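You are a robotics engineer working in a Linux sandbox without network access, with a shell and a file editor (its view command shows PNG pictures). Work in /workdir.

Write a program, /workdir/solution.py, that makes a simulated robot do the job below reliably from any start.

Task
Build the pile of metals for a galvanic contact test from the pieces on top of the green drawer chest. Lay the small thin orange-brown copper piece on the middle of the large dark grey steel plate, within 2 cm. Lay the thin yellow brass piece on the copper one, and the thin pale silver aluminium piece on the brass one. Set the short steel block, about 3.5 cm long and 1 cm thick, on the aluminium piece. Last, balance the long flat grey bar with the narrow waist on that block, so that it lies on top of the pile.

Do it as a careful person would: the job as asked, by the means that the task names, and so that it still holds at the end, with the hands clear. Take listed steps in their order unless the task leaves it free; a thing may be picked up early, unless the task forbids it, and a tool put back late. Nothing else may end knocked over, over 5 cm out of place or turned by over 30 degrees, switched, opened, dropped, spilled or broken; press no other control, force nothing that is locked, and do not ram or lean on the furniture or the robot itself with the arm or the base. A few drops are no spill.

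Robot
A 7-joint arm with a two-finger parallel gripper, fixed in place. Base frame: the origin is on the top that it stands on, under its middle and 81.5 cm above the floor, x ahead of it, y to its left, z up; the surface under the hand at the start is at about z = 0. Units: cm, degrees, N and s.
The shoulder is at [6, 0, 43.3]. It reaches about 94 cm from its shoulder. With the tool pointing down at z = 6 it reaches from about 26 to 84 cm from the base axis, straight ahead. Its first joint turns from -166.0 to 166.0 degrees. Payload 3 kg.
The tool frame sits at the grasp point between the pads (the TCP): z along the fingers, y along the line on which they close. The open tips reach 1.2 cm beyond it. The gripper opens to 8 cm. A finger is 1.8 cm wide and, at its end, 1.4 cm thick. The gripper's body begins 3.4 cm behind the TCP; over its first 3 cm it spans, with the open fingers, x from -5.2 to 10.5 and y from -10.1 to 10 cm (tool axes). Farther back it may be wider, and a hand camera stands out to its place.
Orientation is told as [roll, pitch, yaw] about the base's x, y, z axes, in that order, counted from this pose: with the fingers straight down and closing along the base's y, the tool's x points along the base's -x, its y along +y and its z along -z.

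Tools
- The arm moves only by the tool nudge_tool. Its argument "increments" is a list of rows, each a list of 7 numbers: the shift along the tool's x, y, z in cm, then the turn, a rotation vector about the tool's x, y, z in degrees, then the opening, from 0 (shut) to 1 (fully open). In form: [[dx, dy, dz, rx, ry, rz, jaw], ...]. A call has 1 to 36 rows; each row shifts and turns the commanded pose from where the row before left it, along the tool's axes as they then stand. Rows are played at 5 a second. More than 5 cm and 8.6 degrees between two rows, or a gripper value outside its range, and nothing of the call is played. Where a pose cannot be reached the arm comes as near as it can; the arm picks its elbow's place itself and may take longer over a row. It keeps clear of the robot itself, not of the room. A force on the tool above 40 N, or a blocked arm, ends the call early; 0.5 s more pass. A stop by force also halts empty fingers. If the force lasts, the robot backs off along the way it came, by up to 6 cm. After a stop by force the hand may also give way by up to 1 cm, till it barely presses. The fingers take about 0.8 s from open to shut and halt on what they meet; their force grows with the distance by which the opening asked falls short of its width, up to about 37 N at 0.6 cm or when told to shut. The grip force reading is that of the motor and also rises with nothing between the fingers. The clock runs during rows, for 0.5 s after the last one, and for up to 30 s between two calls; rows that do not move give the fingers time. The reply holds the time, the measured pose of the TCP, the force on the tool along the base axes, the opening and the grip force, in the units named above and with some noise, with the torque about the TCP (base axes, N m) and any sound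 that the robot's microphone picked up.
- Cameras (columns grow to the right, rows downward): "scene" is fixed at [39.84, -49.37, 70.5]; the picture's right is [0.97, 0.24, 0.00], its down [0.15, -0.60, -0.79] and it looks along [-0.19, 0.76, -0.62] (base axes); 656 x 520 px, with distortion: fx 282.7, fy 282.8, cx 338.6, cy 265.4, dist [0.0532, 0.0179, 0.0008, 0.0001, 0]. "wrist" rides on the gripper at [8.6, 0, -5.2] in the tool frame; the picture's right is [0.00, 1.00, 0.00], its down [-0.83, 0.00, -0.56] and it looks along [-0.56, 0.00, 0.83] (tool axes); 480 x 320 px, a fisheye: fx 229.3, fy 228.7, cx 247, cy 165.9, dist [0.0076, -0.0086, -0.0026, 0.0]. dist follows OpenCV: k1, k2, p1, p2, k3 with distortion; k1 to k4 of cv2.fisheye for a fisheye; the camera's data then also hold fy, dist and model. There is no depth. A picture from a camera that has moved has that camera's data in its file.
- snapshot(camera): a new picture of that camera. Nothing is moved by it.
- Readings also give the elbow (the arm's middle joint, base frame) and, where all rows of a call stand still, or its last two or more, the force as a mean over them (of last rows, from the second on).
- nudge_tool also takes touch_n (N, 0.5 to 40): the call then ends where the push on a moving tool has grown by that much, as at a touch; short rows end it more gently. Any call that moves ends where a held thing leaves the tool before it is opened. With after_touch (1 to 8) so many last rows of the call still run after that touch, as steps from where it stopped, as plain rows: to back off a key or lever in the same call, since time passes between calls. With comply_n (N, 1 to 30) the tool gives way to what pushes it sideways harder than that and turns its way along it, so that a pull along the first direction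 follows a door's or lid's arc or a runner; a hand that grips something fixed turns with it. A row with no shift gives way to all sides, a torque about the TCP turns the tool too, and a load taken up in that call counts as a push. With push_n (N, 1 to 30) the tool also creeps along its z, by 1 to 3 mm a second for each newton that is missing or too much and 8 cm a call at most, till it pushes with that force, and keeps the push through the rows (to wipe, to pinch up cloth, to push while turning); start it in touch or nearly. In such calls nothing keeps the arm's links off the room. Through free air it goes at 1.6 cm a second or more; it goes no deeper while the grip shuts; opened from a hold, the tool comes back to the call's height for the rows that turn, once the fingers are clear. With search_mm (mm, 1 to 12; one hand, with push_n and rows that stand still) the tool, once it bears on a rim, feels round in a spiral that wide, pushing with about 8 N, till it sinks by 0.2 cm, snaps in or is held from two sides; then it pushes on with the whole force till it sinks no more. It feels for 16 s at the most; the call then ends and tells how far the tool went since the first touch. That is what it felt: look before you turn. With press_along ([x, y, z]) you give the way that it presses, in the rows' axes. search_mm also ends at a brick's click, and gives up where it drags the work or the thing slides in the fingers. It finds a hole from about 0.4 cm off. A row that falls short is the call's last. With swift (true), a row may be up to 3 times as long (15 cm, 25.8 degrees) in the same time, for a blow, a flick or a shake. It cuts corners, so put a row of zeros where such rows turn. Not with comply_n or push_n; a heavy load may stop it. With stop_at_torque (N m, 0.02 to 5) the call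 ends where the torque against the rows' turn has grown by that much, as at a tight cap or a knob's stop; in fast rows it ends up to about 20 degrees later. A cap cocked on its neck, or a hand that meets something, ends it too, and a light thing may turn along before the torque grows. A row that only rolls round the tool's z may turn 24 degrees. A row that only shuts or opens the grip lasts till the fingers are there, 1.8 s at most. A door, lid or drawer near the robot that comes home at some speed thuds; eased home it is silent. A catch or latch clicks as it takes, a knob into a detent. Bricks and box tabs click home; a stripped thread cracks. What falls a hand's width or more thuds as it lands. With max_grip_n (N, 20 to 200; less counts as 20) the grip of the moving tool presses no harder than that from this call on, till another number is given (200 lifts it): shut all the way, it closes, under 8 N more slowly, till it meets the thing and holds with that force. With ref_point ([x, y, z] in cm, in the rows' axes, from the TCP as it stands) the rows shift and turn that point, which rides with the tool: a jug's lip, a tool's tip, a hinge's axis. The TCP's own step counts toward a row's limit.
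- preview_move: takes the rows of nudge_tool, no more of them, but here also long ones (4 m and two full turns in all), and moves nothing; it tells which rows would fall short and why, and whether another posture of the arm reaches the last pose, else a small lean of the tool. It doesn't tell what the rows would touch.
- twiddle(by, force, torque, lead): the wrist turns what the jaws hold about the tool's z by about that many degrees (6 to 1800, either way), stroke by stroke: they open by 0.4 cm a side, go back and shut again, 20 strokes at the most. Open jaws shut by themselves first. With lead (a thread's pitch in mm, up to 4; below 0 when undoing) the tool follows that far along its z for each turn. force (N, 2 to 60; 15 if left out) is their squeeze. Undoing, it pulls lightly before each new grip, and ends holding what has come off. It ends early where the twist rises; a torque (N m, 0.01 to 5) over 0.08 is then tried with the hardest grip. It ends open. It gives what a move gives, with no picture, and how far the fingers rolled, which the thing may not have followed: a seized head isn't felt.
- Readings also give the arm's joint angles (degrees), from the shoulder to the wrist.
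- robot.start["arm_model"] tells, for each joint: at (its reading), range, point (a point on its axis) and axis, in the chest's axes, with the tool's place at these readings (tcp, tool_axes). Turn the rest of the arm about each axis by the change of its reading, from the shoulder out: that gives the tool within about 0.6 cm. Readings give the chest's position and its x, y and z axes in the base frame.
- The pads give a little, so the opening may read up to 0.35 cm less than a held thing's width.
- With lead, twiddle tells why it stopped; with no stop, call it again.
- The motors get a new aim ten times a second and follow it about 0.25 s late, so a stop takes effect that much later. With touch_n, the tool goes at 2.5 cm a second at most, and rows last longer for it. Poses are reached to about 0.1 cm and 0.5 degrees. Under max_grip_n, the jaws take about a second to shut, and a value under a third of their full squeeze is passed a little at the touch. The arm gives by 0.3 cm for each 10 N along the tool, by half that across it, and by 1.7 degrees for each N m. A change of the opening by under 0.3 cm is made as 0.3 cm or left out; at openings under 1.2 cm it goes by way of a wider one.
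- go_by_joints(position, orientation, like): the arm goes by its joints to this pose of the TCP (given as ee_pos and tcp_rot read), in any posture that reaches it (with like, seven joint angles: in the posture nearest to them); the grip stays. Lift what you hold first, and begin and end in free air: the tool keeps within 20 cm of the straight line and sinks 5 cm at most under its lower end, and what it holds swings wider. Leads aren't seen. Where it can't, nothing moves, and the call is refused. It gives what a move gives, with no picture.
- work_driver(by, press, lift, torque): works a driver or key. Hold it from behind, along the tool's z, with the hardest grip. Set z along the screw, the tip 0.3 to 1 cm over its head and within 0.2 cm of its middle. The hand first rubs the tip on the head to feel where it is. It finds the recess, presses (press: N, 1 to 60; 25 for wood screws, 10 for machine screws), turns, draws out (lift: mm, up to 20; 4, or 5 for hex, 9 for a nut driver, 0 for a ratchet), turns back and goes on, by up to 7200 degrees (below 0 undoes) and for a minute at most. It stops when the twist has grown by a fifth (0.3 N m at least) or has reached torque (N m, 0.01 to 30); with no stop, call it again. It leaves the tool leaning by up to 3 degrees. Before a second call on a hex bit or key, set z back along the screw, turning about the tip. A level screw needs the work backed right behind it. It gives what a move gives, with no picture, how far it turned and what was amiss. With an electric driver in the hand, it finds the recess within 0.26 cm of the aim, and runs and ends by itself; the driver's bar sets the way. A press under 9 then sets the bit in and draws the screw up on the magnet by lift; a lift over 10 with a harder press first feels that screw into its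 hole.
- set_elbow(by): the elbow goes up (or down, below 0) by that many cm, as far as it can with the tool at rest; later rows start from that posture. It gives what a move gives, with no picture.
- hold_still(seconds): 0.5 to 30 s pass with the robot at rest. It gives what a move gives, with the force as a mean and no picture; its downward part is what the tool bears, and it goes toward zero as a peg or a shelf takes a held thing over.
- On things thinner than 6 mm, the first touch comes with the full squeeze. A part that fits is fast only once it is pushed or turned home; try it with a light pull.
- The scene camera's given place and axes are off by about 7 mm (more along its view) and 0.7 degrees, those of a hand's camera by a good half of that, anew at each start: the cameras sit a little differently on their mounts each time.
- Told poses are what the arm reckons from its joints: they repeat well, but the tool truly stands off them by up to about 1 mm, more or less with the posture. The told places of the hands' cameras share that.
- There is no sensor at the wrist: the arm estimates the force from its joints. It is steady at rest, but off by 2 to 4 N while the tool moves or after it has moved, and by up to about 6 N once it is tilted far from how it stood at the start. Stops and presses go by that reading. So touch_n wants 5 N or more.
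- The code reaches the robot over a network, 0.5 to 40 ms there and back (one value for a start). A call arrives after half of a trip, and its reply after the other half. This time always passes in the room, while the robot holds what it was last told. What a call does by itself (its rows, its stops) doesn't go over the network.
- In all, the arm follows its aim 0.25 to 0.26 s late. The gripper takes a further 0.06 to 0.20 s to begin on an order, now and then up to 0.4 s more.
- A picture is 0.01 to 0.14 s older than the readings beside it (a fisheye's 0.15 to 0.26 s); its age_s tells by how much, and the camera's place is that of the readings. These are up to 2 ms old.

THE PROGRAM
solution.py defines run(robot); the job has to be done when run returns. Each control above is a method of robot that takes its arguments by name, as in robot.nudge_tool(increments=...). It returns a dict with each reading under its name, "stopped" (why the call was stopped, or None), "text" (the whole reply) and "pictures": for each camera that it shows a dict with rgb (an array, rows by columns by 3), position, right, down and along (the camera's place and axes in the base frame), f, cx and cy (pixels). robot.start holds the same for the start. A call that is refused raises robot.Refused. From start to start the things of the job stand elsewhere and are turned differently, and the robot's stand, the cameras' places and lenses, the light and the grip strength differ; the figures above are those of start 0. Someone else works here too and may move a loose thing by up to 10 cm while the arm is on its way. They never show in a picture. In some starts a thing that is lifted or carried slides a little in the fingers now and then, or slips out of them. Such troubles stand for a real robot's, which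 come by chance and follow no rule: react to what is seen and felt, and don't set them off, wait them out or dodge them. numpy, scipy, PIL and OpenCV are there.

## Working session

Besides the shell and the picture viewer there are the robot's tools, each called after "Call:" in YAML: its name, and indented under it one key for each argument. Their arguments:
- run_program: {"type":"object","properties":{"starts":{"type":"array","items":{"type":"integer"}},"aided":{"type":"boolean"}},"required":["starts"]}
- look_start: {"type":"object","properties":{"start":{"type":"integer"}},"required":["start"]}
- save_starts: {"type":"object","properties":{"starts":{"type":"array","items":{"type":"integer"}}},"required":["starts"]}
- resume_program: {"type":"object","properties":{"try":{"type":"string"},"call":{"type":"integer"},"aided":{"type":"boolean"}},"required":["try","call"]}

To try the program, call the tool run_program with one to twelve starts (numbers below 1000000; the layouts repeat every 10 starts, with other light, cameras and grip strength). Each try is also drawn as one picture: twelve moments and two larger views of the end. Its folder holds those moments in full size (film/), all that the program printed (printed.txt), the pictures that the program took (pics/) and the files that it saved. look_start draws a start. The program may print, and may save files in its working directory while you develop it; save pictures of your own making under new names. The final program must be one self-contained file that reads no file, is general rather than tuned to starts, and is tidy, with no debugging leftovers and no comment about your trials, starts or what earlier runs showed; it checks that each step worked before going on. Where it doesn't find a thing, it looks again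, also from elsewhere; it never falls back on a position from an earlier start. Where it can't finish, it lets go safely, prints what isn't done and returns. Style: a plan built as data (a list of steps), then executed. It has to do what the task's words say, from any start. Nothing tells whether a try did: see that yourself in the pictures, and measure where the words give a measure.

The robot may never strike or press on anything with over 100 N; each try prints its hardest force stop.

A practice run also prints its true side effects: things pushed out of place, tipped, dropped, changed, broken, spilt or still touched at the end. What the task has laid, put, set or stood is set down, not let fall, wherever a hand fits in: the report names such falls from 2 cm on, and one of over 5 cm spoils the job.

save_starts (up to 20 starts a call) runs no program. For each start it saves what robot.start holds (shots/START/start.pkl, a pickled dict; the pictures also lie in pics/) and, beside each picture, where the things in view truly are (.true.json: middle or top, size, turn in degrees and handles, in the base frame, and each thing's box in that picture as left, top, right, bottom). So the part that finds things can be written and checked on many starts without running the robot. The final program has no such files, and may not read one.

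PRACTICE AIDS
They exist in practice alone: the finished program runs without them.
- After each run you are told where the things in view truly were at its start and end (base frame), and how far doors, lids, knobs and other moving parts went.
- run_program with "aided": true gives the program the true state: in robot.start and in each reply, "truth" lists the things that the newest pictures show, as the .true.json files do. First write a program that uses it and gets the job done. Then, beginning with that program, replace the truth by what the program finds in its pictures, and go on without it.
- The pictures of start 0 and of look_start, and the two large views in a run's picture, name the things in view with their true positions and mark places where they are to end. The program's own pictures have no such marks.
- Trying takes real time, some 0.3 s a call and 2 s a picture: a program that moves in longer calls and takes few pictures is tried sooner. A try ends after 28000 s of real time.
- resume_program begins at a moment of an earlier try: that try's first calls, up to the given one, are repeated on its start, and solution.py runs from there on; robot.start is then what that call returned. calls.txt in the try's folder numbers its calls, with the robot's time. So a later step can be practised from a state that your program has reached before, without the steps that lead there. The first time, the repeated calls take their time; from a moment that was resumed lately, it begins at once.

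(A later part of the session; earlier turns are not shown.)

```bash
cd /workdir; ls; cp -r dev dev_v3; cd dev; wc -l p*.py; cat build.sh; cat p1_model.py
```

```text
__pycache__
dev
dev_v1
dev_v2
pics
runs
shots
solution.py
start0
view
  295 p1_model.py
  404 p2_vision.py
  312 p3_motion.py
  472 p4_job.py
 1483 total
#!/bin/bash
# build.sh      -> final solution.py ;  build.sh dev -> with logging hook appended
cd /workdir/dev
cat p1_model.py p2_vision.py p3_motion.py p4_job.py > /workdir/solution.py
[ "$1" = dev ] && cat hook.py >> /workdir/solution.py
python -m py_compile /workdir/solution.py && wc -l /workdir/solution.py
"""Build the pile of metals for a galvanic contact test.

The program surveys the top of the drawer chest with the wrist camera, finds the pieces by
their outlines and then works through PLAN.  Each step is checked by touch, by the width of
the grip and by a picture, and is done again where the check fails.

Lengths are in cm and angles in degrees, in the robot's base frame unless said otherwise.
A pose of the hand is (x, y, z, yaw, tilt): yaw turns it about the vertical, and tilt leans
it about the line on which the fingers close, raising the wrist camera when above zero.
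"""
import itertools
from collections import Counter
from contextlib import suppress
from dataclasses import dataclass, replace

import cv2
import numpy as np
from scipy.optimize import least_squares
from scipy.spatial.transform import Rotation


# ---------------------------------------------------------------- the things and the plan

@dataclass(frozen=True)
class Kind:
    """A flat thing; width is that at its middle, and ends = (length, width) of wider ends."""
    name: str
    length: float
    width: float
    thick: float
    colour: str = "grey"
    ends: tuple = ()

    @property
    def end_width(self):
        return self.ends[1] if self.ends else self.width

    def sides(self):
        """The straight stretches of the outline, anticlockwise, each as (from, to) in x + iy."""
        a, b, d = self.length / 2, self.width / 2, self.end_width / 2
        if not self.ends:
            half = [(a - b * 1j, a + b * 1j), (a + b * 1j, -a + b * 1j)]
        else:
            c = a - self.ends[0]
            waist = c - 3 * (d - b)
            half = [(c - d * 1j, a - d * 1j), (a - d * 1j, a + d * 1j), (a + d * 1j, c + d * 1j),
                    (waist + b * 1j, -waist + b * 1j)]
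        return half + [(-p, -q) for p, q in half]


@dataclass(frozen=True)
class Thing:
    """Where a thing lies: its middle as x + iy, its turn and the height of its underside there.

    A thing that leans on another has a slope: its rise per cm along x + i that along y.
    """
    kind: Kind
    place: complex
    yaw: float
    z: float = 0.0
    slope: complex = 0j

    @property
    def sag(self):
        """How far its lowest corner lies under z."""
        slope = self.slope * turn(-self.yaw)
        return (abs(slope.real) * self.kind.length + abs(slope.imag) * self.kind.end_width) / 2

    @property
    def top(self):
        return self.z + self.kind.thick + self.sag

    def face(self, points):
        """Places and heights on the upper face, for points given as along + i across."""
        flat = points * turn(self.yaw)
        rise = (flat * np.conj(self.slope)).real
        return self.place + flat - rise * self.slope / 2, self.z + self.kind.thick + rise

    def box(self):
        """(middle, half sizes, yaw) of the upright box that holds the thing."""
        kind = self.kind
        return ((self.place.real, self.place.imag, self.z + kind.thick / 2),
                (kind.length / 2, kind.end_width / 2, kind.thick / 2 + self.sag), self.yaw)

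    def beside(self, places):
        """How far places lie beside the thing, seen from above."""
        return box_distance(spots(places, self.z), self.box())

    def touches(self, other):
        """Whether its outline comes close to another thing, seen from above."""
        rim = np.linspace(*np.transpose(self.kind.sides()), 8)
        return other.beside(self.face(rim)[0]).min() < 0.6


@dataclass(frozen=True)
class Step:
    """Put piece on the middle of onto, no farther from that middle than within."""
    piece: Kind
    onto: Kind
    within: float


PLATE = Kind("steel plate", 14.0, 10.0, 0.8)
COPPER = Kind("copper piece", 5.0, 2.5, 0.3, colour="orange")
BRASS = Kind("brass piece", 5.0, 2.5, 0.3, colour="yellow")
ALUMINIUM = Kind("aluminium piece", 5.0, 2.5, 0.3)
BLOCK = Kind("steel block", 3.5, 1.4, 1.0)
BAR = Kind("flat bar", 15.0, 1.25, 0.4, ends=(2.8, 2.2))
TAPE = Kind("tape measure", 7.2, 3.4, 6.7, colour="blue")

PLAN = [
    Step(COPPER, onto=PLATE, within=1.2),
    Step(BRASS, onto=COPPER, within=0.6),
    Step(ALUMINIUM, onto=BRASS, within=0.6),
    Step(BLOCK, onto=ALUMINIUM, within=0.6),
    Step(BAR, onto=BLOCK, within=0.7),
]


class Setback(Exception):
    """Something did not go as planned; the step may be tried again."""


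class FellShort(Setback):
    """The arm could not follow its way to the end."""


# ---------------------------------------------------------------- geometry

DOWN = np.diag([-1.0, 1.0, -1.0])               # the tool's axes with the fingers straight down
SHOULDER = np.array([6.0, 0.0, 43.3])
UPPER_ARM, FOREARM, FOREARM_BEND = 32.7, 39.3, np.radians(12.1)
WRIST_BACK, WRIST_ASIDE = 20.7, 8.8             # from the TCP to the wrist's middle
ARM_BALLS = [(0, 0), (0, 7.6), (11, 7.3), (19, 3.5), (27, 0), (38, 0)]      # (up the forearm, left)
ARM_RADII = np.array([5.5, 5.2, 3.8, 5.2, 6.5, 11.0])
STAND = ((-2.7, 4.35, 8.3), (17.3, 17.05, 1.7), 0.0)     # the slab that carries the arm
ROBOT_FOOT = ((1.5, 0.0, 17.0), (11.5, 9.0, 7.0), 0.0)
PEDESTAL_RADIUS = 11.5
COLUMN_RADIUS = 8.0
TIP_LENGTH, TIP_HALF_WIDTH = 1.25, 0.9           # the fingertips, from the TCP
FULL_OPENING = 8.0
WALL_MARGIN = 2.3                               # the wall's rail and posts stand out from it
LENS = np.array([8.6, 0.0, -5.2])               # the wrist camera, in the tool's frame
LENS_AXES = np.array([[0, 1, 0], [-0.83, 0, -0.56], [-0.56, 0, 0.83]])


def turn(angle):
    """The unit complex number for an angle."""
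    return np.exp(1j * np.radians(angle))


def heading(angle):
    return np.array([np.cos(np.radians(angle)), np.sin(np.radians(angle))])


def bearing(place):
    """The direction of a place, x + iy, from the shoulder."""
    return np.degrees(np.angle(place - SHOULDER[0]))


def wrap(angle, period=360.0):
    return (angle + period / 2) % period - period / 2


def spots(flat, z):
    """Points in space from places given as x + iy and heights."""
    return np.stack(np.broadcast_arrays(flat.real, flat.imag, z), axis=-1)


def tool_axes(poses):
    return Rotation.from_euler("ZY", np.asarray(poses)[..., 3:5], degrees=True).as_matrix() @ DOWN


def tip_drop(tilt):
    """How far the lowest corner of the fingertips lies under the TCP."""
    return TIP_LENGTH * np.cos(np.radians(tilt)) + TIP_HALF_WIDTH * abs(np.sin(np.radians(tilt)))


def tip_lag(tilt):
    """How far behind the TCP, seen from above, the fingertips come lowest."""
    return TIP_LENGTH * turn(tilt).imag - np.sign(tilt) * 0.5 * turn(tilt).real


def box_distance(points, box, rounding=0.0):
    """Signed distance of points from an upright box."""
    middle, half, yaw = box
    flat = (points[..., 0] - middle[0] + 1j * (points[..., 1] - middle[1])) * turn(-yaw)
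    outside = [abs(along) - size + rounding
               for along, size in zip((flat.real, flat.imag, points[..., 2] - middle[2]), half)]
    deepest = np.maximum(np.maximum(outside[0], outside[1]), outside[2])
    return np.sqrt(sum(np.maximum(o, 0) ** 2 for o in outside)) + np.minimum(deepest, 0) - rounding


def box_balls(low, high, radius):
    """Balls (x, y, z, radius) that line a box from inside."""
    axes = [np.linspace(a + radius, b - radius, 1 + int(np.ceil((b - a) / (2 * radius) - 1.001)))
            for a, b in zip(low, high)]
    return np.array([(*p, radius) for p in itertools.product(*axes)
                     if any(c in (axis[0], axis[-1]) for c, axis in zip(p, axes))])


def thing_balls(box, radius, inflate=False):
    """Balls that line an upright box; inflate thickens a box that is too thin for them."""
    middle, half, yaw = box
    half = np.maximum(half, radius * inflate)
    balls = box_balls(-half, half, radius)
    flat = (balls[:, 0] + 1j * balls[:, 1]) * turn(yaw)
    return np.c_[spots(flat, balls[:, 2]) + middle, balls[:, 3]]


FINGER = np.vstack([box_balls((-0.9, 0.0, -0.8), (0.9, 1.45, TIP_LENGTH), 0.35),
                    box_balls((-1.05, 0.6, -3.4), (1.05, 2.65, -0.8), 0.55)])
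HAND = np.vstack([
    box_balls((-2.1, -10.2, -6.0), (2.1, 10.2, -3.4), 0.8),
    box_balls((-2.9, -10.3, -11.0), (2.9, 10.3, -6.0), 1.3),
    box_balls((-5.2, -1.5, -7.9), (-2.5, 1.5, -4.4), 0.6),
    [(x, 0, -9.1 + 0.42 * (x - 3), 0.6) for x in (3, 4, 5, 6, 7)],
    [(9.1, y, -6.3, 1.7) for y in (-0.5, 0.5)],
    [(x, -6.8, -13.0, 2.4) for x in (-1, 1)],
    [(0, 0, -13.5, 4.4), (0, 0, -17.5, 4.6), (0, 0, -21.5, 5.0), (0, 0, -25.5, 5.0)]])
BASE_BALLS = np.vstack([thing_balls(STAND, 1.7), thing_balls(ROBOT_FOOT, 4.0)])


def carried_along(thing, before, after):
    """Where a thing lies once what carries it has gone from before to after."""
    change = wrap(after.yaw - before.yaw, 180)
    return replace(thing, place=after.place + (thing.place - before.place) * turn(change),
                   yaw=thing.yaw + change, slope=thing.slope * turn(change))


def finger_balls(opening):
    """The balls of both fingers, in the tool's frame."""
    left = FINGER + (0, opening / 2, 0, 0)
    return np.vstack([left, left * (1, -1, 1, 1)])


def placed(balls, poses):
    """Middles of balls given in the tool's frame, for each pose: poses x balls x 3."""
    poses = np.atleast_2d(poses)
    return poses[:, None, :3] + balls[:, :3] @ tool_axes(poses).transpose(0, 2, 1)


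def plain_roll(poses):
    """The reading of the last joint where the wrist lies straight towards the shoulder."""
    axes = tool_axes(poses)
    outward = ((poses[:, :3] - WRIST_BACK * axes[:, :, 2] - SHOULDER) * (1, 1, 0))[:, None] @ axes
    roughly = bearing(poses[:, 0] + 1j * poses[:, 1]) - poses[:, 3]
    return roughly + wrap(np.degrees(np.arctan2(outward[:, 0, 1], -outward[:, 0, 0])) - roughly)


def arm_shape(poses, swivel):
    """The arm for each pose, with its wrist swung round the tool's axis by swivel.

    Returns the middles of balls along it, whose radii are ARM_RADII, and how much room the
    joints have left, scaled to compare with cm.
    """
    axes, roll = tool_axes(poses), plain_roll(poses) + swivel
    along = axes[:, :, 2]
    out = turn(roll).imag[:, None] * axes[:, :, 1] - turn(roll).real[:, None] * axes[:, :, 0]
    left = np.cross(out, along)
    wrist = poses[:, :3] - WRIST_BACK * along - WRIST_ASIDE * out
    reach = np.linalg.norm(wrist - SHOULDER, axis=1)
    ahead, below = (((wrist - SHOULDER) * axis).sum(1) for axis in (out, along))
    cosine = (reach ** 2 + FOREARM ** 2 - UPPER_ARM ** 2) / (2 * reach * FOREARM)
    cosine = np.cos(np.arccos(np.clip(cosine, -1, 1)) + FOREARM_BEND) * reach / np.hypot(ahead, below)
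    hinge = np.arctan2(ahead, below) - np.arccos(np.clip(cosine, -1, 1))
    forearm = np.sin(hinge)[:, None] * out + np.cos(hinge)[:, None] * along
    middles = np.stack([wrist - back * forearm + aside * left for back, aside in ARM_BALLS], axis=1)
    return middles, np.min([3 * (reach - 21.6), 71.5 - reach, 50 * (0.99 - cosine),
                            (np.degrees(hinge) + 34) / 2, (roll + 200) / 5, (110 - roll) / 5], axis=0)


@dataclass(frozen=True)
class Top:
    """The top of the chest, in axes turned by yaw: it ends at far and spans right to left.

    wall is the place, across the top, of the wall behind its left or its right edge.
    """
    yaw: float
    far: float
    right: float
    left: float
    wall: float = np.inf

    def local(self, points):
        return (points[..., 0] + 1j * points[..., 1]) * turn(-self.yaw)

    def inside(self, points):
        """How far points lie inside the top's edges."""
        flat = self.local(points)
        return np.min([self.far - flat.real, self.left - flat.imag, flat.imag - self.right], axis=0)

    def before_wall(self, points):
        """How far points lie before the wall."""
        return np.sign(self.wall) * (self.wall - self.local(points).imag)
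```

```bash
cd /workdir/dev; cat p2_vision.py
```

```text
# ---------------------------------------------------------------- seeing

CERTAIN = 0.5           # the score from which an outline counts as found in the survey,
LIKELY = 0.36           # and that from which it does so in a close look


class View:
    """A picture with its camera.  Balls given as blocked mark what hides the top in it."""

    def __init__(self, camera, blocked, mount=None):
        self.camera, self.blocked = camera, blocked
        self.log = np.log(camera["rgb"].astype(np.float32) + 10)
        self.remount(mount)

    def placing(self, mount):
        """The camera's place and axes, corrected by mount: a shift and a turn in its own axes."""
        axes = np.array([self.camera[name] for name in ("right", "down", "along")]).T
        return (self.camera["position"] + axes @ mount[:3],
                axes @ Rotation.from_rotvec(mount[3:], degrees=True).as_matrix())

    def remount(self, mount):
        """Adopt a correction of the camera's mount; None while it is not known."""
        self.position, self.axes = self.placing(np.zeros(6) if mount is None else mount)
        height, width = self.log.shape[:2]
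        free = np.zeros((height, width), np.uint8)
        if self.camera["model"] == "fisheye":
            cv2.circle(free, (width // 2, height // 2), int(0.485 * width), 1, -1)
        else:
            free[:] = 1
        slack = 0.7 if mount is None else 0.15
        ranges = np.linalg.norm(self.blocked[:, :3] - self.position, axis=1)
        for ball, distance, pixel in zip(self.blocked, ranges, self.project(self.blocked[:, :3])):
            if distance > 4 and pixel[0] > -999:
                radius = 1.25 * self.camera["f"] * (ball[3] + slack) / distance
                cv2.circle(free, tuple(pixel.astype(int).tolist()), int(radius), 0, -1)
        self.free = free

    def project(self, points, mount=None):
        """The pixels of points; far outside the picture for points beside or behind the lens."""
        camera, k = self.camera, self.camera["dist"]
        position, axes = (self.position, self.axes) if mount is None else self.placing(mount)
        x, y, z = np.moveaxis((points - position) @ axes, -1, 0)
        aside = np.hypot(x, y) + 1e-9
        angle = np.arctan2(aside, z)
        if camera["model"] == "fisheye":
            scale = angle * np.polyval([*k[3::-1], 1], angle ** 2) / aside
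            u, v = x * scale, y * scale
        else:
            x, y = x / np.maximum(z, 0.1), y / np.maximum(z, 0.1)
            square = x * x + y * y
            scale = np.polyval([k[4], k[1], k[0], 1], square)
            u = x * scale + 2 * k[2] * x * y + k[3] * (square + 2 * x * x)
            v = y * scale + 2 * k[3] * x * y + k[2] * (square + 2 * y * y)
        pixels = np.stack([camera["f"] * u + camera["cx"], camera["fy"] * v + camera["cy"]], -1)
        pixels[angle > 1.2] = -9999
        return pixels

    def sample(self, points, image=None):
        """The picture's values at a grid of points, and which of these points it shows."""
        pixels = self.project(points).astype(np.float32)
        values = cv2.remap(self.log if image is None else image, pixels, None, cv2.INTER_LINEAR,
                           borderMode=cv2.BORDER_REPLICATE)
        return values, cv2.remap(self.free, pixels, None, cv2.INTER_NEAREST) > 0

    def edges(self, grid, z):
        """The edges seen on a level grid, and where it is seen.

        Each edge is a complex number: its size tells how clear the edge is, from 0 to 1, and
        its angle is twice that of the edge's normal, so that dark on light equals light on dark.
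        """
        cell = abs(grid[0, 1] - grid[0, 0])
        values, seen = self.sample(spots(grid, z))
        if seen.mean() < 0.02:
            return np.zeros(grid.shape, np.complex64), np.zeros(grid.shape, bool)
        pixel = np.linalg.norm(spots(grid[seen][::17], z) - self.position, axis=1).mean()
        blur = max(1.0, 1.1 * pixel / self.camera["f"] / cell)
        values = cv2.GaussianBlur(values, (0, 0), blur)
        slope = cv2.Sobel(values, -1, 1, 0) + 1j * cv2.Sobel(values, -1, 0, 1)
        slope *= (grid[0, 1] - grid[0, 0]) / cell
        power = (abs(slope) ** 2).mean(-1).astype(np.float32)
        near = np.ones((2 * round(1.5 * blur) + 1,) * 2, np.uint8)
        clear = (slope ** 2).mean(-1) / (cv2.dilate(power, near) + 8 * np.median(power[seen]))
        seen = cv2.erode(seen.astype(np.uint8), near) > 0
        return (clear * seen).astype(np.complex64), seen

    def tint(self, thing):
        """The thing's colour against what lies around it: log red, green, blue; or None."""
        square = level_grid(0j, 1, 1, 0.25)
        face = 0.4 * (square.real * thing.kind.length + 1j * square.imag * thing.kind.width)
        own, own_seen = self.sample(spots(*thing.face(face)))
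        around, around_seen = self.sample(spots(thing.place + 6 * square, 0.0))
        if own_seen.mean() < 0.3 or around_seen.mean() < 0.2:
            return None
        return np.median(own[own_seen], axis=0) - np.median(around[around_seen], axis=0)


def steps(reach, cell):
    """Numbers from -reach to reach, a cell apart."""
    return np.arange(-round(reach / cell), round(reach / cell) + 1) * cell


def level_grid(middle, half_length, half_width, cell, yaw=0.0):
    """A grid of places, as x + iy, round a middle."""
    return middle + (steps(half_length, cell) + 1j * steps(half_width, cell)[:, None]) * turn(yaw)


def grid_round(thing, reach):
    return level_grid(thing.place, thing.kind.length / 2 + reach, thing.kind.end_width / 2 + reach,
                      0.15, thing.yaw)


def top_grid(top, cell):
    middle = (top.far + 5) / 2 + 1j * (top.left + top.right) / 2
    return level_grid(middle * turn(top.yaw), (top.far - 5) / 2 + 4,
                      (top.left - top.right) / 2 + 4, cell, top.yaw)


def outline(kind, spacing):
    """Points along a kind's outline, their outward normals, and the side that each is on."""
    points, normals, sides = [], [], []
    for side, (start, end) in enumerate(kind.sides()):
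        count = int(np.clip(abs(end - start) / spacing, 4, 24))
        points.append(start + (end - start) * (np.arange(count) + 1) / (count + 1))
        normals += [(end - start) / abs(end - start) / 1j] * count
        sides += [side] * count
    return np.concatenate(points), np.array(normals), np.array(sides)


def colour_of(thing, views):
    """Whether the thing looks orange, yellow or grey; None where no view shows it."""
    tints = [tint for tint in (view.tint(thing) for view in views) if tint is not None]
    if not tints:
        return None
    red, green, blue = np.array(tints).T
    if np.median(red - blue) < 0.3:
        return "grey"
    return "orange" if np.median((red - green) / np.maximum(red - blue, 0.1)) > 0.34 else "yellow"


class Outline:
    """Measures how well a kind's outline matches the edges that some views show near a guess."""
    CELL = 0.06

    def __init__(self, guess, views, reach):
        kind = guess.kind
        self.guess, self.level = guess, guess.z + kind.thick
        self.points, self.normals, sides = outline(kind, 0.2)
        self.by_side = np.eye(sides.max() + 1, dtype=np.float32)[sides]
        reach += 1 + kind.thick + guess.sag
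        self.grid = level_grid(guess.place, kind.length / 2 + reach,
                               kind.end_width / 2 + reach + kind.length / 8, self.CELL, guess.yaw)
        self.layers = []
        for view in views:
            clear, seen = view.edges(self.grid, self.level)
            edges = np.dstack([clear.real, clear.imag, seen])
            lens, height = complex(*view.position[:2]), view.position[2] - self.level
            outside = (((lens - guess.place) * turn(-guess.yaw) - self.points) / self.normals).real
            foot_shows = outside * kind.thick / (height + kind.thick) > 0.3
            for depth, weights in ((0.0, np.ones(len(sides))), (kind.thick, 0.5 * foot_shows)):
                if weights.any() and seen.any():
                    self.layers.append((edges, lens, height, depth, weights.astype(np.float32)))

    def changed(self, along, across, twist, rise=0.0, slope_along=0.0, slope_across=0.0):
        """The guess with some changes along its own axes, which may be columns of numbers."""
        guess, axes = self.guess, turn(self.guess.yaw)
        return Thing(guess.kind, guess.place + (along + 1j * across) * axes, guess.yaw + twist,
                     guess.z + rise, guess.slope + (slope_along + 1j * slope_across) * axes)

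    def scores(self, trials):
        """The match, from 0 to 1, for each row of changes to the guess."""
        things = self.changed(*trials.T[..., None])
        places, heights = things.face(self.points)
        to_cells = turn(-self.guess.yaw) / self.CELL
        cells = ((places - self.guess.place) * to_cells).astype(np.complex64)
        rises = (heights - self.level).astype(np.float32)
        doubled = ((self.normals * turn(things.yaw)) ** 2).astype(np.complex64)
        middle = complex(self.grid.shape[1] // 2, self.grid.shape[0] // 2)
        match, weight = np.zeros((2, *cells.shape), np.float32)
        for edges, lens, height, depth, weights in self.layers:
            lens = complex((lens - self.guess.place) * to_cells)
            at = middle + lens + (cells - lens) / (1 - (rises - depth) / float(height))
            real, imaginary, seen = cv2.split(cv2.remap(edges, np.dstack([at.real, at.imag]), None,
                                                        cv2.INTER_LINEAR))
            match += (real * doubled.real + imaginary * doubled.imag) * weights
            weight += seen * weights
        match, weight, counts = match @ self.by_side, weight @ self.by_side, self.by_side.sum(0)
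        shown = np.minimum(weight / counts, 1)
        sides = np.maximum(match / (weight + 1e-3), 0) + 0.02
        return ((np.sqrt(sides) * shown).sum(1) / np.maximum(shown.sum(1), 0.7 * len(counts))) ** 2


def fit(guess, views, reach=(0.6, 0.6), twist=6.0):
    """The best match within reach (along, across) and twist of a guess: (thing, score)."""
    matcher = Outline(guess, views, max(reach))
    best, spans = np.zeros(3), np.array([*reach, twist])
    cells = np.array([0.14, 0.14, min(4.0, 24 / guess.kind.length)])
    for _ in range(3):
        trials = best + np.array(list(itertools.product(*map(steps, spans, cells))))
        scores = np.concatenate([matcher.scores(trials[first:first + 4000])
                                 for first in range(0, len(trials), 4000)])
        best, spans, cells = trials[scores.argmax()], cells, cells / 3
    return matcher.changed(*best), float(scores.max())


def refit(thing, views, reach, twist):
    """The best match for a known thing; it takes a clearly better one to believe in a shift."""
    shifted, score = fit(thing, views, reach, twist)
    return max(fit(thing, views, (0.15, 0.15), min(twist, 4)), (shifted, score - 0.15),
               key=lambda match: match[1])


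def fit_leaning(guess, views):
    """The best match near a guess for a thing at any height and slope: (thing, score)."""
    matcher = Outline(guess, views, 2.5)
    random = np.random.default_rng(0)
    slopes = np.array([0.15, 0.15 if guess.kind.width > 2 else 0.05])
    trials = random.normal(0, (0.4, 0.4, 4.0, 0.5, *slopes), (3000, 6))
    for _ in range(10):
        steepness = np.square(trials[:, 4:] / slopes).sum(1)
        best = trials[np.argsort(0.002 * steepness - matcher.scores(trials))[:100]]
        others = random.multivariate_normal(best.mean(0), 2 * np.cov(best.T), 1200)
        trials = np.vstack([best, others])
    return matcher.changed(*best[0]), float(matcher.scores(best[:1])[0])


def proposals(kind, views, grid, z, allowed, count):
    """The places on a grid where a kind's outline fits best, lying at height z."""
    cell = abs(grid[0, 1] - grid[0, 0])
    grid_yaw = np.degrees(np.angle(grid[0, 1] - grid[0, 0]))
    maps = [view.edges(grid, z + kind.thick) for view in views]
    clear = sum(edges for edges, _ in maps) / (sum(seen for _, seen in maps) + 0.5)
    clear = cv2.GaussianBlur(np.dstack([clear.real, clear.imag]).astype(np.float32), (0, 0),
                             0.1 / cell)
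    points, normals, sides = outline(kind, 0.3)
    pad = int(np.ceil(abs(points).max() / cell)) + 1
    real, imaginary = (np.pad(clear[..., part], pad) for part in (0, 1))
    rows, columns = grid.shape
    best, best_yaw = np.zeros(grid.shape, np.float32), np.zeros(grid.shape)
    for yaw in np.arange(0, 180, min(7.5, 45 / kind.length)):
        cells = points * turn(yaw) / cell + pad * (1 + 1j)
        score = 0
        for side in range(sides.max() + 1):
            doubled = (normals[sides == side][0] * turn(yaw + grid_yaw)) ** 2
            facing = real * float(doubled.real) + imaginary * float(doubled.imag)
            stretch = [facing[round(c.imag):, round(c.real):][:rows, :columns]
                       for c in cells[sides == side]]
            score = score + np.sqrt(np.maximum(sum(stretch) / len(stretch), 0))
        best_yaw[score > best] = yaw + grid_yaw
        best = np.maximum(best, score)
    best *= allowed
    found = []
    while len(found) < count and best.max() > 0:
        at = np.unravel_index(best.argmax(), best.shape)
        found.append(Thing(kind, grid[at], best_yaw[at], z))
        best[abs(grid - grid[at]) < 1.5] = 0
    return found


def level_guesses(kind, views, top, supports):
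    """Where a kind of thing may lie flat: on the top, and then on each of the supports."""
    def uncovered(grid, z):
        return np.all([other.beside(grid) > 0 for other in supports if other.top > z + 0.1], axis=0)

    grid = top_grid(top, 0.15)
    allowed = (top.inside(spots(grid, 0.0)) > -1) & uncovered(grid, 0.0)
    yield from proposals(kind, views, grid, 0.0, allowed, 6)
    for support in supports:
        grid = grid_round(support, kind.length / 2 + 1)
        allowed = (support.beside(grid) < 0.3) & uncovered(grid, support.top)
        yield from proposals(kind, views, grid, support.top, allowed, 2)


def search(kind, views, top, supports, hints=()):
    """The few best matches of the right colour, as (thing, score), the best first."""
    matches = []
    for guess in itertools.chain(hints, level_guesses(kind, views, top, supports)):
        thing, score = fit(guess, views)
        if colour_of(thing, views) == kind.colour:
            matches.append((thing, score))
            if score > CERTAIN + 0.1 and guess in hints:
                break
    level = sorted(matches, key=lambda match: -match[1])[:4]
    leaning = [fit_leaning(thing, views) for thing, _ in level
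               if any(thing.touches(support) for support in supports)]
    clearly_better = [(thing, score) for thing, score in leaning
                      if score > level[0][1] + 0.11 and thing.z > max(thing.sag - 0.2, 0.15)]
    return sorted(clearly_better, key=lambda match: -match[1])[:1] + level


def find_top(views, towards):
    """The dark, plain, level rectangle that reaches out from the robot, roughly towards an angle."""
    grid = level_grid(0j, 110, 110, 0.5)
    votes = np.zeros(grid.shape, np.float32)
    for view in views:
        smooth = cv2.GaussianBlur(view.log, (0, 0), 1.2)
        grey = smooth.mean(-1)
        grain = cv2.blur(abs(grey - cv2.GaussianBlur(grey, (0, 0), 3)), (7, 7))
        looks = np.dstack([grey, grain, smooth[..., 1] - smooth[..., 0]])
        values, seen = view.sample(spots(grid, 0.0), looks)
        grey, grain, green = np.moveaxis(values, -1, 0)
        near = seen & (abs(grid) < 70) & ((grid * turn(-towards)).real > 10)
        if near.sum() < 100:
            continue
        plain = grain < max(0.022, 2.5 * np.percentile(grain[near], 10))
        sample = near & plain & (grey <= np.percentile(grey[near & plain], 50))
        neutral = abs(green - np.median(green[sample])) < 0.09
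        dark = grey < np.median(grey[sample]) + 0.42
        votes += seen * np.where(plain & neutral & dark, 1, -1)
    votes = np.clip(votes, -1, 1)

    def best_at(yaw):
        strip = level_grid(55 * turn(yaw), 45, 60, 0.5, yaw) / 0.5 + 220 * (1 + 1j)
        sums = cv2.remap(votes, strip.real.astype(np.float32), strip.imag.astype(np.float32),
                         cv2.INTER_LINEAR).cumsum(1)
        left, right = sums[120:].cumsum(0), sums[119::-1].cumsum(0)
        far = (left.max(0) + right.max(0)).argmax()
        return (left[:, far].max() + right[:, far].max(),
                Top(yaw, 10.25 + far / 2, -0.75 - right[:, far].argmax() / 2,
                    0.25 + left[:, far].argmax() / 2))

    yaw = max(np.arange(towards - 75, towards + 76, 2.5), key=lambda angle: best_at(angle)[0])
    return max((best_at(yaw + change) for change in np.arange(-2.5, 2.6, 0.25)),
               key=lambda result: result[0])[1]


def find_wall(views, top):
    """The top with its wall: the upright plane behind a long edge on which the views agree."""
    along, heights = np.arange(15, top.far, 0.2), np.arange(3.0, 20.0, 2.0)[:, None]

    def agreement(across, change):
        line = (along.mean() + 1j * across + (along - along.mean()) * turn(change)) * turn(top.yaw)
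        joints = []
        for view in views:
            values, seen = view.sample(spots(line, heights))
            grey = values.mean(-1)
            fine = cv2.blur(grey, (3, 1)) - cv2.blur(grey, (15, 1))
            joints.append(np.clip(fine, -0.15, 0.15) * seen)
        power = np.square(joints).sum()
        return (np.square(sum(joints)).sum() - power) / (power + 1)

    behind = np.arange(-1, 14, 0.3)
    across = max([*top.left + behind, *top.right - behind], key=lambda a: agreement(a, 0))
    across, change = max(itertools.product(across + np.arange(-0.9, 1, 0.15), np.arange(-3, 3.1, 0.5)),
                         key=lambda plane: agreement(*plane))
    if agreement(across, change) < 0.4:
        return None
    shift = along.mean() * np.radians(change)
    return Top(top.yaw + change, top.far, top.right - shift, top.left - shift, across - shift)


def find_mount(views, top):
    """The correction of the wrist camera's mount that makes the views agree, or None.

    The small bright pieces serve as landmarks.
    """
    grid = top_grid(top, 0.2)
    on_top = top.inside(spots(grid, 0.0)) > -3
    marks, sightings = [], []
    for view in views:
        for guess in proposals(COPPER, [view], grid, 0.0, on_top, 4):
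            thing, score = fit(guess, [view], reach=(0.3, 0.3), twist=5)
            if score > 0.55:
                marks += [thing] * all(abs(mark.place - thing.place) > 3 for mark in marks)
                number = np.argmin([abs(mark.place - thing.place) for mark in marks])
                sightings.append((number, view, view.project(spots(thing.place, [thing.top]))[0]))
    if len(sightings) < len(marks) + 5:
        return None

    def misses(unknowns):
        mount, shifts = unknowns[:6], unknowns[6::2] + 1j * unknowns[7::2]
        pixels = [view.project(spots(marks[n].place + shifts[n], [marks[n].top]), mount)[0] - seen
                  for n, view, seen in sightings]
        return np.concatenate([*pixels, 0.6 * mount, 0.01 * unknowns[6:]])

    return least_squares(misses, np.zeros(6 + 2 * len(marks)), loss="soft_l1", f_scale=0.4).x[:6]


def find_tape(views, top):
    """The tape measure, by the blue disc on each of its upright faces; or None."""
    grid = top_grid(top, 0.5)
    blues = []
    for view in views:
        smooth = cv2.GaussianBlur(view.log, (0, 0), 1.0)
        blue = smooth[..., 2] - smooth[..., 0]
        blues.append(np.clip((blue - np.median(blue[view.free > 0]) - 0.2) / 0.2, 0, 1))
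    votes = sum(cv2.blur(np.multiply(*view.sample(spots(grid, TAPE.thick / 2), blue)), (9, 9)) ** 0.5
                for view, blue in zip(views, blues))
    votes = np.nan_to_num(votes) * (top.inside(spots(grid, 0.0)) > 0)
    ring = turn(np.arange(0, 360, 22.5))
    disc = np.concatenate([2.3 * ring, 3.2 * ring[ring.imag < 0.8]])
    wanted = np.where(abs(disc) < 2.7, 1.0, -1.0)
    middle, yaw, score = grid.ravel()[votes.argmax()], 0.0, 0.0
    for reach, cell, twist, angle_cell in ((3.0, 0.5, 90, 10), (0.6, 0.15, 10, 2.5)):
        middles, yaws = (a.ravel() for a in np.meshgrid(
            level_grid(middle, reach, reach, cell), yaw + steps(twist, angle_cell)))
        scores = np.zeros(len(yaws))
        for view, blue in zip(views, blues):
            side = np.sign(((complex(*view.position[:2]) - middles) * turn(-yaws)).imag)
            flat = middles[:, None] + (disc.real + 1.6j * side[:, None]) * turn(yaws)[:, None]
            scores += np.multiply(*view.sample(spots(flat, 3.3 + disc.imag), blue)) @ wanted / len(ring)
        middle, yaw, score = middles[scores.argmax()], yaws[scores.argmax()], scores.max()
    return Thing(TAPE, middle, yaw) if score > 0.6 else None
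```

```bash
cd /workdir/dev; cat p3_motion.py
```

```text
# ---------------------------------------------------------------- finding a way

POSE_SCALE = np.array([1, 1, 1, 0.2, 0.3])      # makes turns comparable with shifts
UP = np.array([0.0, 0.0, 1.0, 0.0, 0.0])
SWIVELS = np.arange(0, 51, 10)                  # by which the forearm may be swung off the wall
SWIVEL_DRIFT = 10                               # how far it may swing by itself in a short move
NO_LOAD = np.zeros((0, 4))


def distance(poses, other):
    return np.linalg.norm((poses - other) * POSE_SCALE, axis=-1)


def at_height(pose, z):
    return pose + (z - pose[2]) * UP


def hand_pose(place, z, yaw, tilt=0.0):
    """A pose at x + iy, with the yaw counted the way round that the wrist can turn."""
    easiest = bearing(place) + 45
    return np.array([place.real, place.imag, z, easiest + wrap(yaw - easiest), tilt])


@dataclass(frozen=True)
class Hold:
    """How the hand stands to a piece.

    It is turned by angle against the piece and leans by tilt.  The piece's middle lies at offset
    (ahead + i left) from the TCP, its underside lies lower by height, and it measures span
    between the fingers.  An awkward hold is only good for bringing the piece out into the open.
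    """
    angle: float
    tilt: float
    offset: complex
    height: float
    span: float
    opening: float
    awkward: bool

    @property
    def manner(self):
        return self.angle % 180, self.tilt

    def pose(self, piece):
        yaw = piece.yaw + self.angle
        pads = (np.array([0.5j, -0.5j]) * self.span - self.offset) * turn(self.angle)
        places, heights = piece.face(pads)
        floor = max(heights.min() - piece.kind.thick, piece.z - piece.sag, 0.0)
        return hand_pose(places.mean(), floor + self.height, yaw, self.tilt)

    def piece(self, kind, pose):
        place = complex(*pose[:2]) + self.offset * turn(pose[3])
        return Thing(kind, place, pose[3] - self.angle, pose[2] - self.height)

    def load(self, kind):
        """The balls of the held piece, in the tool's frame."""
        pose = np.array([0, 0, 0, 0, self.tilt])
        balls = thing_balls(self.piece(kind, pose).box(), 0.3, inflate=True)
        return np.c_[balls[:, :3] @ tool_axes(pose), balls[:, 3]]


def holds_for(kind):
    """All the ways to take a kind of piece, as (cost, hold), the plainest first.

    The last ones have no span: the shut fingertips press on the piece, to slide it.
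    """
    holds, tilts = [], (0, 8, -8, 16, -16, 30, 40, 48)
    for angle, skew, tilt, shift, play in itertools.product(
            (0, 180, 90, 270), (0, 15, -15, 25, -25, 35, -35, 42, -42), tilts,
            (0, 1, -1, 2, -2), (1.0, 0.5)):
        lengthwise, by_its_end = angle % 180 != 0, abs(shift) == 2
        span, run = (kind.length, kind.width) if lengthwise else (
            kind.end_width if by_its_end else kind.width, kind.length)
        span = span * turn(skew).real + min(run, 5.0) * abs(turn(skew).imag)
        if span + 2 * play <= FULL_OPENING and not (by_its_end and skew):
            along = shift * (0.21 * run if by_its_end else min(run / 4, 1.2))
            awkward = bool(skew) or abs(tilt) > 25 or by_its_end
            hold = Hold(angle + skew, tilt, along * turn(-skew) - tip_lag(tilt), tip_drop(tilt),
                        span, span + 2 * play, awkward)
            holds.append((4 * lengthwise + 0.5 * abs(skew) + 0.7 * abs(tilt) + 5 * abs(shift)
                          + 8 * (1 - play) + 30 * awkward, hold))
    for angle, tilt, shift in itertools.product(range(0, 360, 15), tilts, (0, 1, -1)):
        offset = shift * min(kind.length / 4, 2.0) * turn(-angle) - tip_lag(tilt)
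        hold = Hold(angle, tilt, offset, tip_drop(tilt) + kind.thick, 0.0, 0.0, True)
        holds.append((100 + 0.3 * abs(tilt) + 5 * abs(shift), hold))
    return sorted(holds, key=lambda option: option[0])


class Room:
    """What the hand, with its opening and its load, has to keep clear of."""

    def __init__(self, top, things, opening, load=NO_LOAD):
        self.top, self.things = top, things
        self.balls = np.vstack([load, finger_balls(opening), HAND])
        self.boxes = [(STAND, 0.55), (ROBOT_FOOT, 1.5)] + [
            (thing.box(), 0.8 if thing.kind == TAPE else 0.2) for thing in things]

    def forearm_gaps(self, poses, swivels):
        """The room to spare between the arm and the wall: poses x swivels."""
        drifted = np.add.outer(swivels, (-SWIVEL_DRIFT, SWIVEL_DRIFT)).ravel()
        middles, _ = arm_shape(poses.repeat(len(drifted), 0), np.tile(drifted, len(poses)))
        gaps = self.top.before_wall(middles) - ARM_RADII - WALL_MARGIN
        return gaps.reshape(len(poses), len(swivels), -1).min(2)

    def gaps(self, poses):
        """For each pose, the room to spare from each obstacle and limit; below 0 is too little."""
        poses, swivels = np.atleast_2d(poses), np.sign(self.top.wall) * SWIVELS
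        off_wall = np.minimum(self.forearm_gaps(poses, swivels), 1.0)
        arm, joint_room = arm_shape(poses, swivels[off_wall.argmax(1)])
        points = np.concatenate([placed(self.balls, poses), arm[:, :3]], axis=1)
        radii = np.concatenate([self.balls[:, 3], ARM_RADII[:3]])
        places, heights = points[..., 0] + 1j * points[..., 1], points[..., 2]
        gaps = [box_distance(points, box) - margin for box, margin in self.boxes] + [
            self.top.before_wall(points) - WALL_MARGIN, abs(places - SHOULDER[0]) - COLUMN_RADIUS,
            np.maximum(abs(places) - PEDESTAL_RADIUS, heights - STAND[0][2])]
        over_top = (heights - radii)[:, len(self.balls) - len(HAND):].min(1) - 0.6
        return np.column_stack([(gap - radii).min(1) for gap in gaps]
                               + [over_top, off_wall.max(1), joint_room])

    def gap(self, *poses):
        """The least room to spare on straight ways through some poses."""
        return min(self.gaps(np.linspace(start, end, int(distance(start, end) / 0.5) + 1, False)).min()
                   for start, end in zip(poses, poses[1:] + poses[-1:]))

    def route(self, start, goal, headroom):
        """Poses that lead from start to goal, no more than headroom above the higher of them."""
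        ends, top = np.array([start, goal]), self.top
        low = [10, top.right + 5, *(ends.min(0)[2:] - (0, 60, 0))]
        high = [top.far - 5, top.left - 5, *(ends.max(0)[2:] + (headroom, 60, 0))]
        for spare, widening in ((0.6, 0.15), (0.0, 0.0)):
            corridor = Corridor(self, ends, spare, widening)
            random = np.random.default_rng(0)
            trees, aim = [[[start]], [[goal]]], goal
            for _ in range(250):
                paths = []
                for tree in trees:
                    path = min(tree, key=lambda branch: distance(branch[-1], aim))
                    aim = corridor.advance(path[-1], aim)
                    paths.append(path + [aim])
                    tree += [paths[-1]] * bool(distance(path[-1], aim) > 0)
                if distance(paths[0][-1], paths[1][-1]) == 0:
                    path = paths[0] + paths[1][-2::-1]
                    return corridor.shortened(path if path[0] is start else path[::-1])
                trees.reverse()
                aim = random.uniform(low, high)
                aim[:2] = spots(complex(*aim[:2]) * turn(top.yaw), 0.0)[:2]
                aim += (trees[0][0][0] - aim) * random.choice([0, 0.5, 0.8])
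        raise Setback("there is no free way for the hand")

    def way_in(self, pose):
        """The roomiest way down to a pose: from above, aslant or nearly level; (gap, poses)."""
        ways = [(pose + (*(back * heading(pose[3])), rise, 0, 0), pose + 0.45 * UP, pose)
                for back, rise in ((0, 3.0), (3.0, 3.0), (4.0, 1.2), (5.0, 0.5))]
        return max(((self.gap(*way), way) for way in ways), key=lambda option: min(option[0], 0.2))

    def lookouts(self, thing, near):
        """Free poses from which the wrist camera shows a thing well, the best and nearest first."""
        heights = thing.top + thing.kind.length / 4 + np.array([6.0, 10.0, 18.0])
        yaws = near[3] + np.array([0, 20, -20, 45, -45, 90, -90, 135, -135, 180])
        offsets = np.add.outer((-3, 0, 4, 9, 15), (0, 5j, -5j, 8j, -8j, 14j, -14j)).ravel()
        poses = np.array([hand_pose(thing.place - offset * turn(yaw), z, yaw)
                          for yaw, offset, z in itertools.product(yaws, offsets, heights)])
        poses = poses[self.gaps(poses).min(1) > 0.5]
        points = spots(*thing.face(outline(thing.kind, 5.0)[0]))
        tall = np.vstack([BASE_BALLS] + [thing_balls(other.box(), 1.7) for other in self.things
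                                         if other.kind == TAPE])
        costs = []
        for pose in poses:
            in_tool = (points - pose[:3]) @ tool_axes(pose)
            right, down, along = ((in_tool - LENS) @ LENS_AXES.T).T
            shown = ((abs(right) < 1.1 * along) & (abs(down) < 0.7 * along)
                     & in_sight(LENS, in_tool, self.balls)
                     & in_sight(pose[:3] + tool_axes(pose) @ LENS, points, tall))
            costs.append(distance(pose, at_height(near, heights[0])) + 80 * (1 - shown.mean()))
        return poses[np.argsort(costs)]


class Corridor:
    """The free part of a room between two ends, which may themselves be tight.

    The gaps have to widen with the distance from the ends, till there is so much to spare.
    """

    def __init__(self, room, ends, spare, widening):
        self.room, self.ends, self.spare, self.widening = room, ends, spare, widening
        self.end_gaps = room.gaps(ends) - 0.08

    def advance(self, start, end):
        """How far the hand gets on the straight way from start to end."""
        poses = np.linspace(start, end, int(distance(start, end) / 0.5) + 2)
        for first in range(1, len(poses), 16):
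            some = poses[first:first + 16]
            least = self.end_gaps + self.widening * distance(some[:, None], self.ends)[..., None]
            too_near = (self.room.gaps(some) < np.minimum(least.min(1), self.spare)).any(1)
            if too_near.any():
                return poses[max(first + too_near.argmax() - 2, 0)]
        return end

    def shortened(self, path):
        """The turning points of a path with its corners cut, without its start."""
        ahead = [pose for start, end in zip(path, path[1:])
                 for pose in np.linspace(start, end, int(distance(start, end) / 5) + 2)[1:]]
        route = path[:1]
        while ahead:
            last = next((n for n in range(len(ahead) - 1, 0, -1)
                         if self.advance(route[-1], ahead[n]) is ahead[n]), 0)
            route.append(ahead[last])
            ahead = ahead[last + 1:]
        return route[1:]


def in_sight(lens, points, balls):
    """Which points no ball hides from a lens."""
    balls = balls[np.linalg.norm(balls[:, :3] - lens, axis=1) > 4]
    rays, middles = points - lens, balls[:, :3] - lens
    share = np.clip(rays @ middles.T / (rays ** 2).sum(1, keepdims=True), 0, 1)
    misses = np.linalg.norm(share[..., None] * rays[:, None] - middles, axis=-1)
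    return (misses > 1.25 * balls[:, 3] + 0.3).all(1)


# ---------------------------------------------------------------- moving

class Arm:
    """Moves the hand along straight lines between poses."""

    def __init__(self, robot):
        self.robot, self.reading = robot, robot.start
        self.opening = FULL_OPENING

    @property
    def attitude(self):
        return Rotation.from_euler("xyz", self.reading["tcp_rot"], degrees=True)

    @property
    def pose(self):
        x, y, z = self.reading["ee_pos"]
        return hand_pose(x + 1j * y, z, *self.attitude.as_euler("ZYX", degrees=True)[:2])

    @property
    def width(self):
        return self.reading["width"]

    @property
    def swivel(self):
        return self.reading["joint angles"][6] - plain_roll(self.pose[None])[0]

    def rows(self, goal, pace):
        """The rows that lead to a goal, none of them longer than pace."""
        change = goal - self.pose
        longest = max(np.linalg.norm(change[:3]), np.linalg.norm(change[3:]) / min(3 * pace + 1, 7.5) * pace)
        poses = np.linspace(self.pose, goal, int(longest / pace) + 2)
        axes = tool_axes(poses)
        axes[0] = self.attitude.as_matrix() @ DOWN
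        shifts = np.einsum("nij,ni->nj", axes[:-1], np.diff(poses[:, :3], axis=0))
        turns = Rotation.from_matrix(axes[:-1].transpose(0, 2, 1) @ axes[1:]).as_rotvec(degrees=True)
        return np.c_[shifts, turns, np.full(len(shifts), self.opening / FULL_OPENING)].tolist()

    def play(self, rows, **limits):
        """Play rows; returns why they were stopped, if they were."""
        for first in range(0, len(rows), 36):
            self.reading = self.robot.nudge_tool(increments=rows[first:first + 36], **limits)
            if self.reading["stopped"]:
                break
        return self.reading["stopped"]

    def move(self, goal, pace):
        stopped = self.play(self.rows(goal, pace))
        if stopped:
            raise Setback(stopped)
        if distance(self.pose, goal) > 0.7:
            raise FellShort("the arm did not get to where it was sent")

    def touch_down(self, expected, lowest):
        """Sink gently till the hand touches, no lower than lowest; tells whether it touched.

        A touch well above the expected height is tried again, as the force reading is noisy.
        """
        touched = False
        for _ in range(3):
            before = self.pose
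            touched = bool(self.play(self.rows(before + (lowest - before[2]) * UP, 0.1), touch_n=6))
            if not touched or self.pose[2] < expected + 0.15 or before[2] - self.pose[2] < 0.05:
                break
        return touched

    def set_opening(self, opening):
        if opening != self.opening:
            self.opening = opening
            self.play([[0, 0, 0, 0, 0, 0, opening / FULL_OPENING]] * 2)

    def by_joints(self, position, orientation, joints):
        self.reading = self.robot.go_by_joints(position=list(map(float, position)),
                                               orientation=list(map(float, orientation)),
                                               like=list(map(float, joints)))
        if self.reading["stopped"]:
            raise Setback(self.reading["stopped"])

    def straighten(self, pose):
        """Go to an upright pose in free air, with the elbow straight above the arm."""
        towards = bearing(complex(*pose[:2]))
        self.by_joints(pose[:3], (0, 0, wrap(pose[3])), (towards, 16, 0, 131, 0, 35, towards - pose[3]))

    def swing(self, angle):
        """Swing the forearm round the tool's axis, by up to an angle, with the tool at rest."""
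        self.by_joints(self.reading["ee_pos"], self.reading["tcp_rot"],
                       np.add(self.reading["joint angles"], (0, 0, 0, 0, -angle, 0, angle)))

    def picture(self):
        self.reading = self.robot.hold_still(seconds=0.5)
        return self.robot.snapshot(camera="wrist")["pictures"]["wrist"]
```

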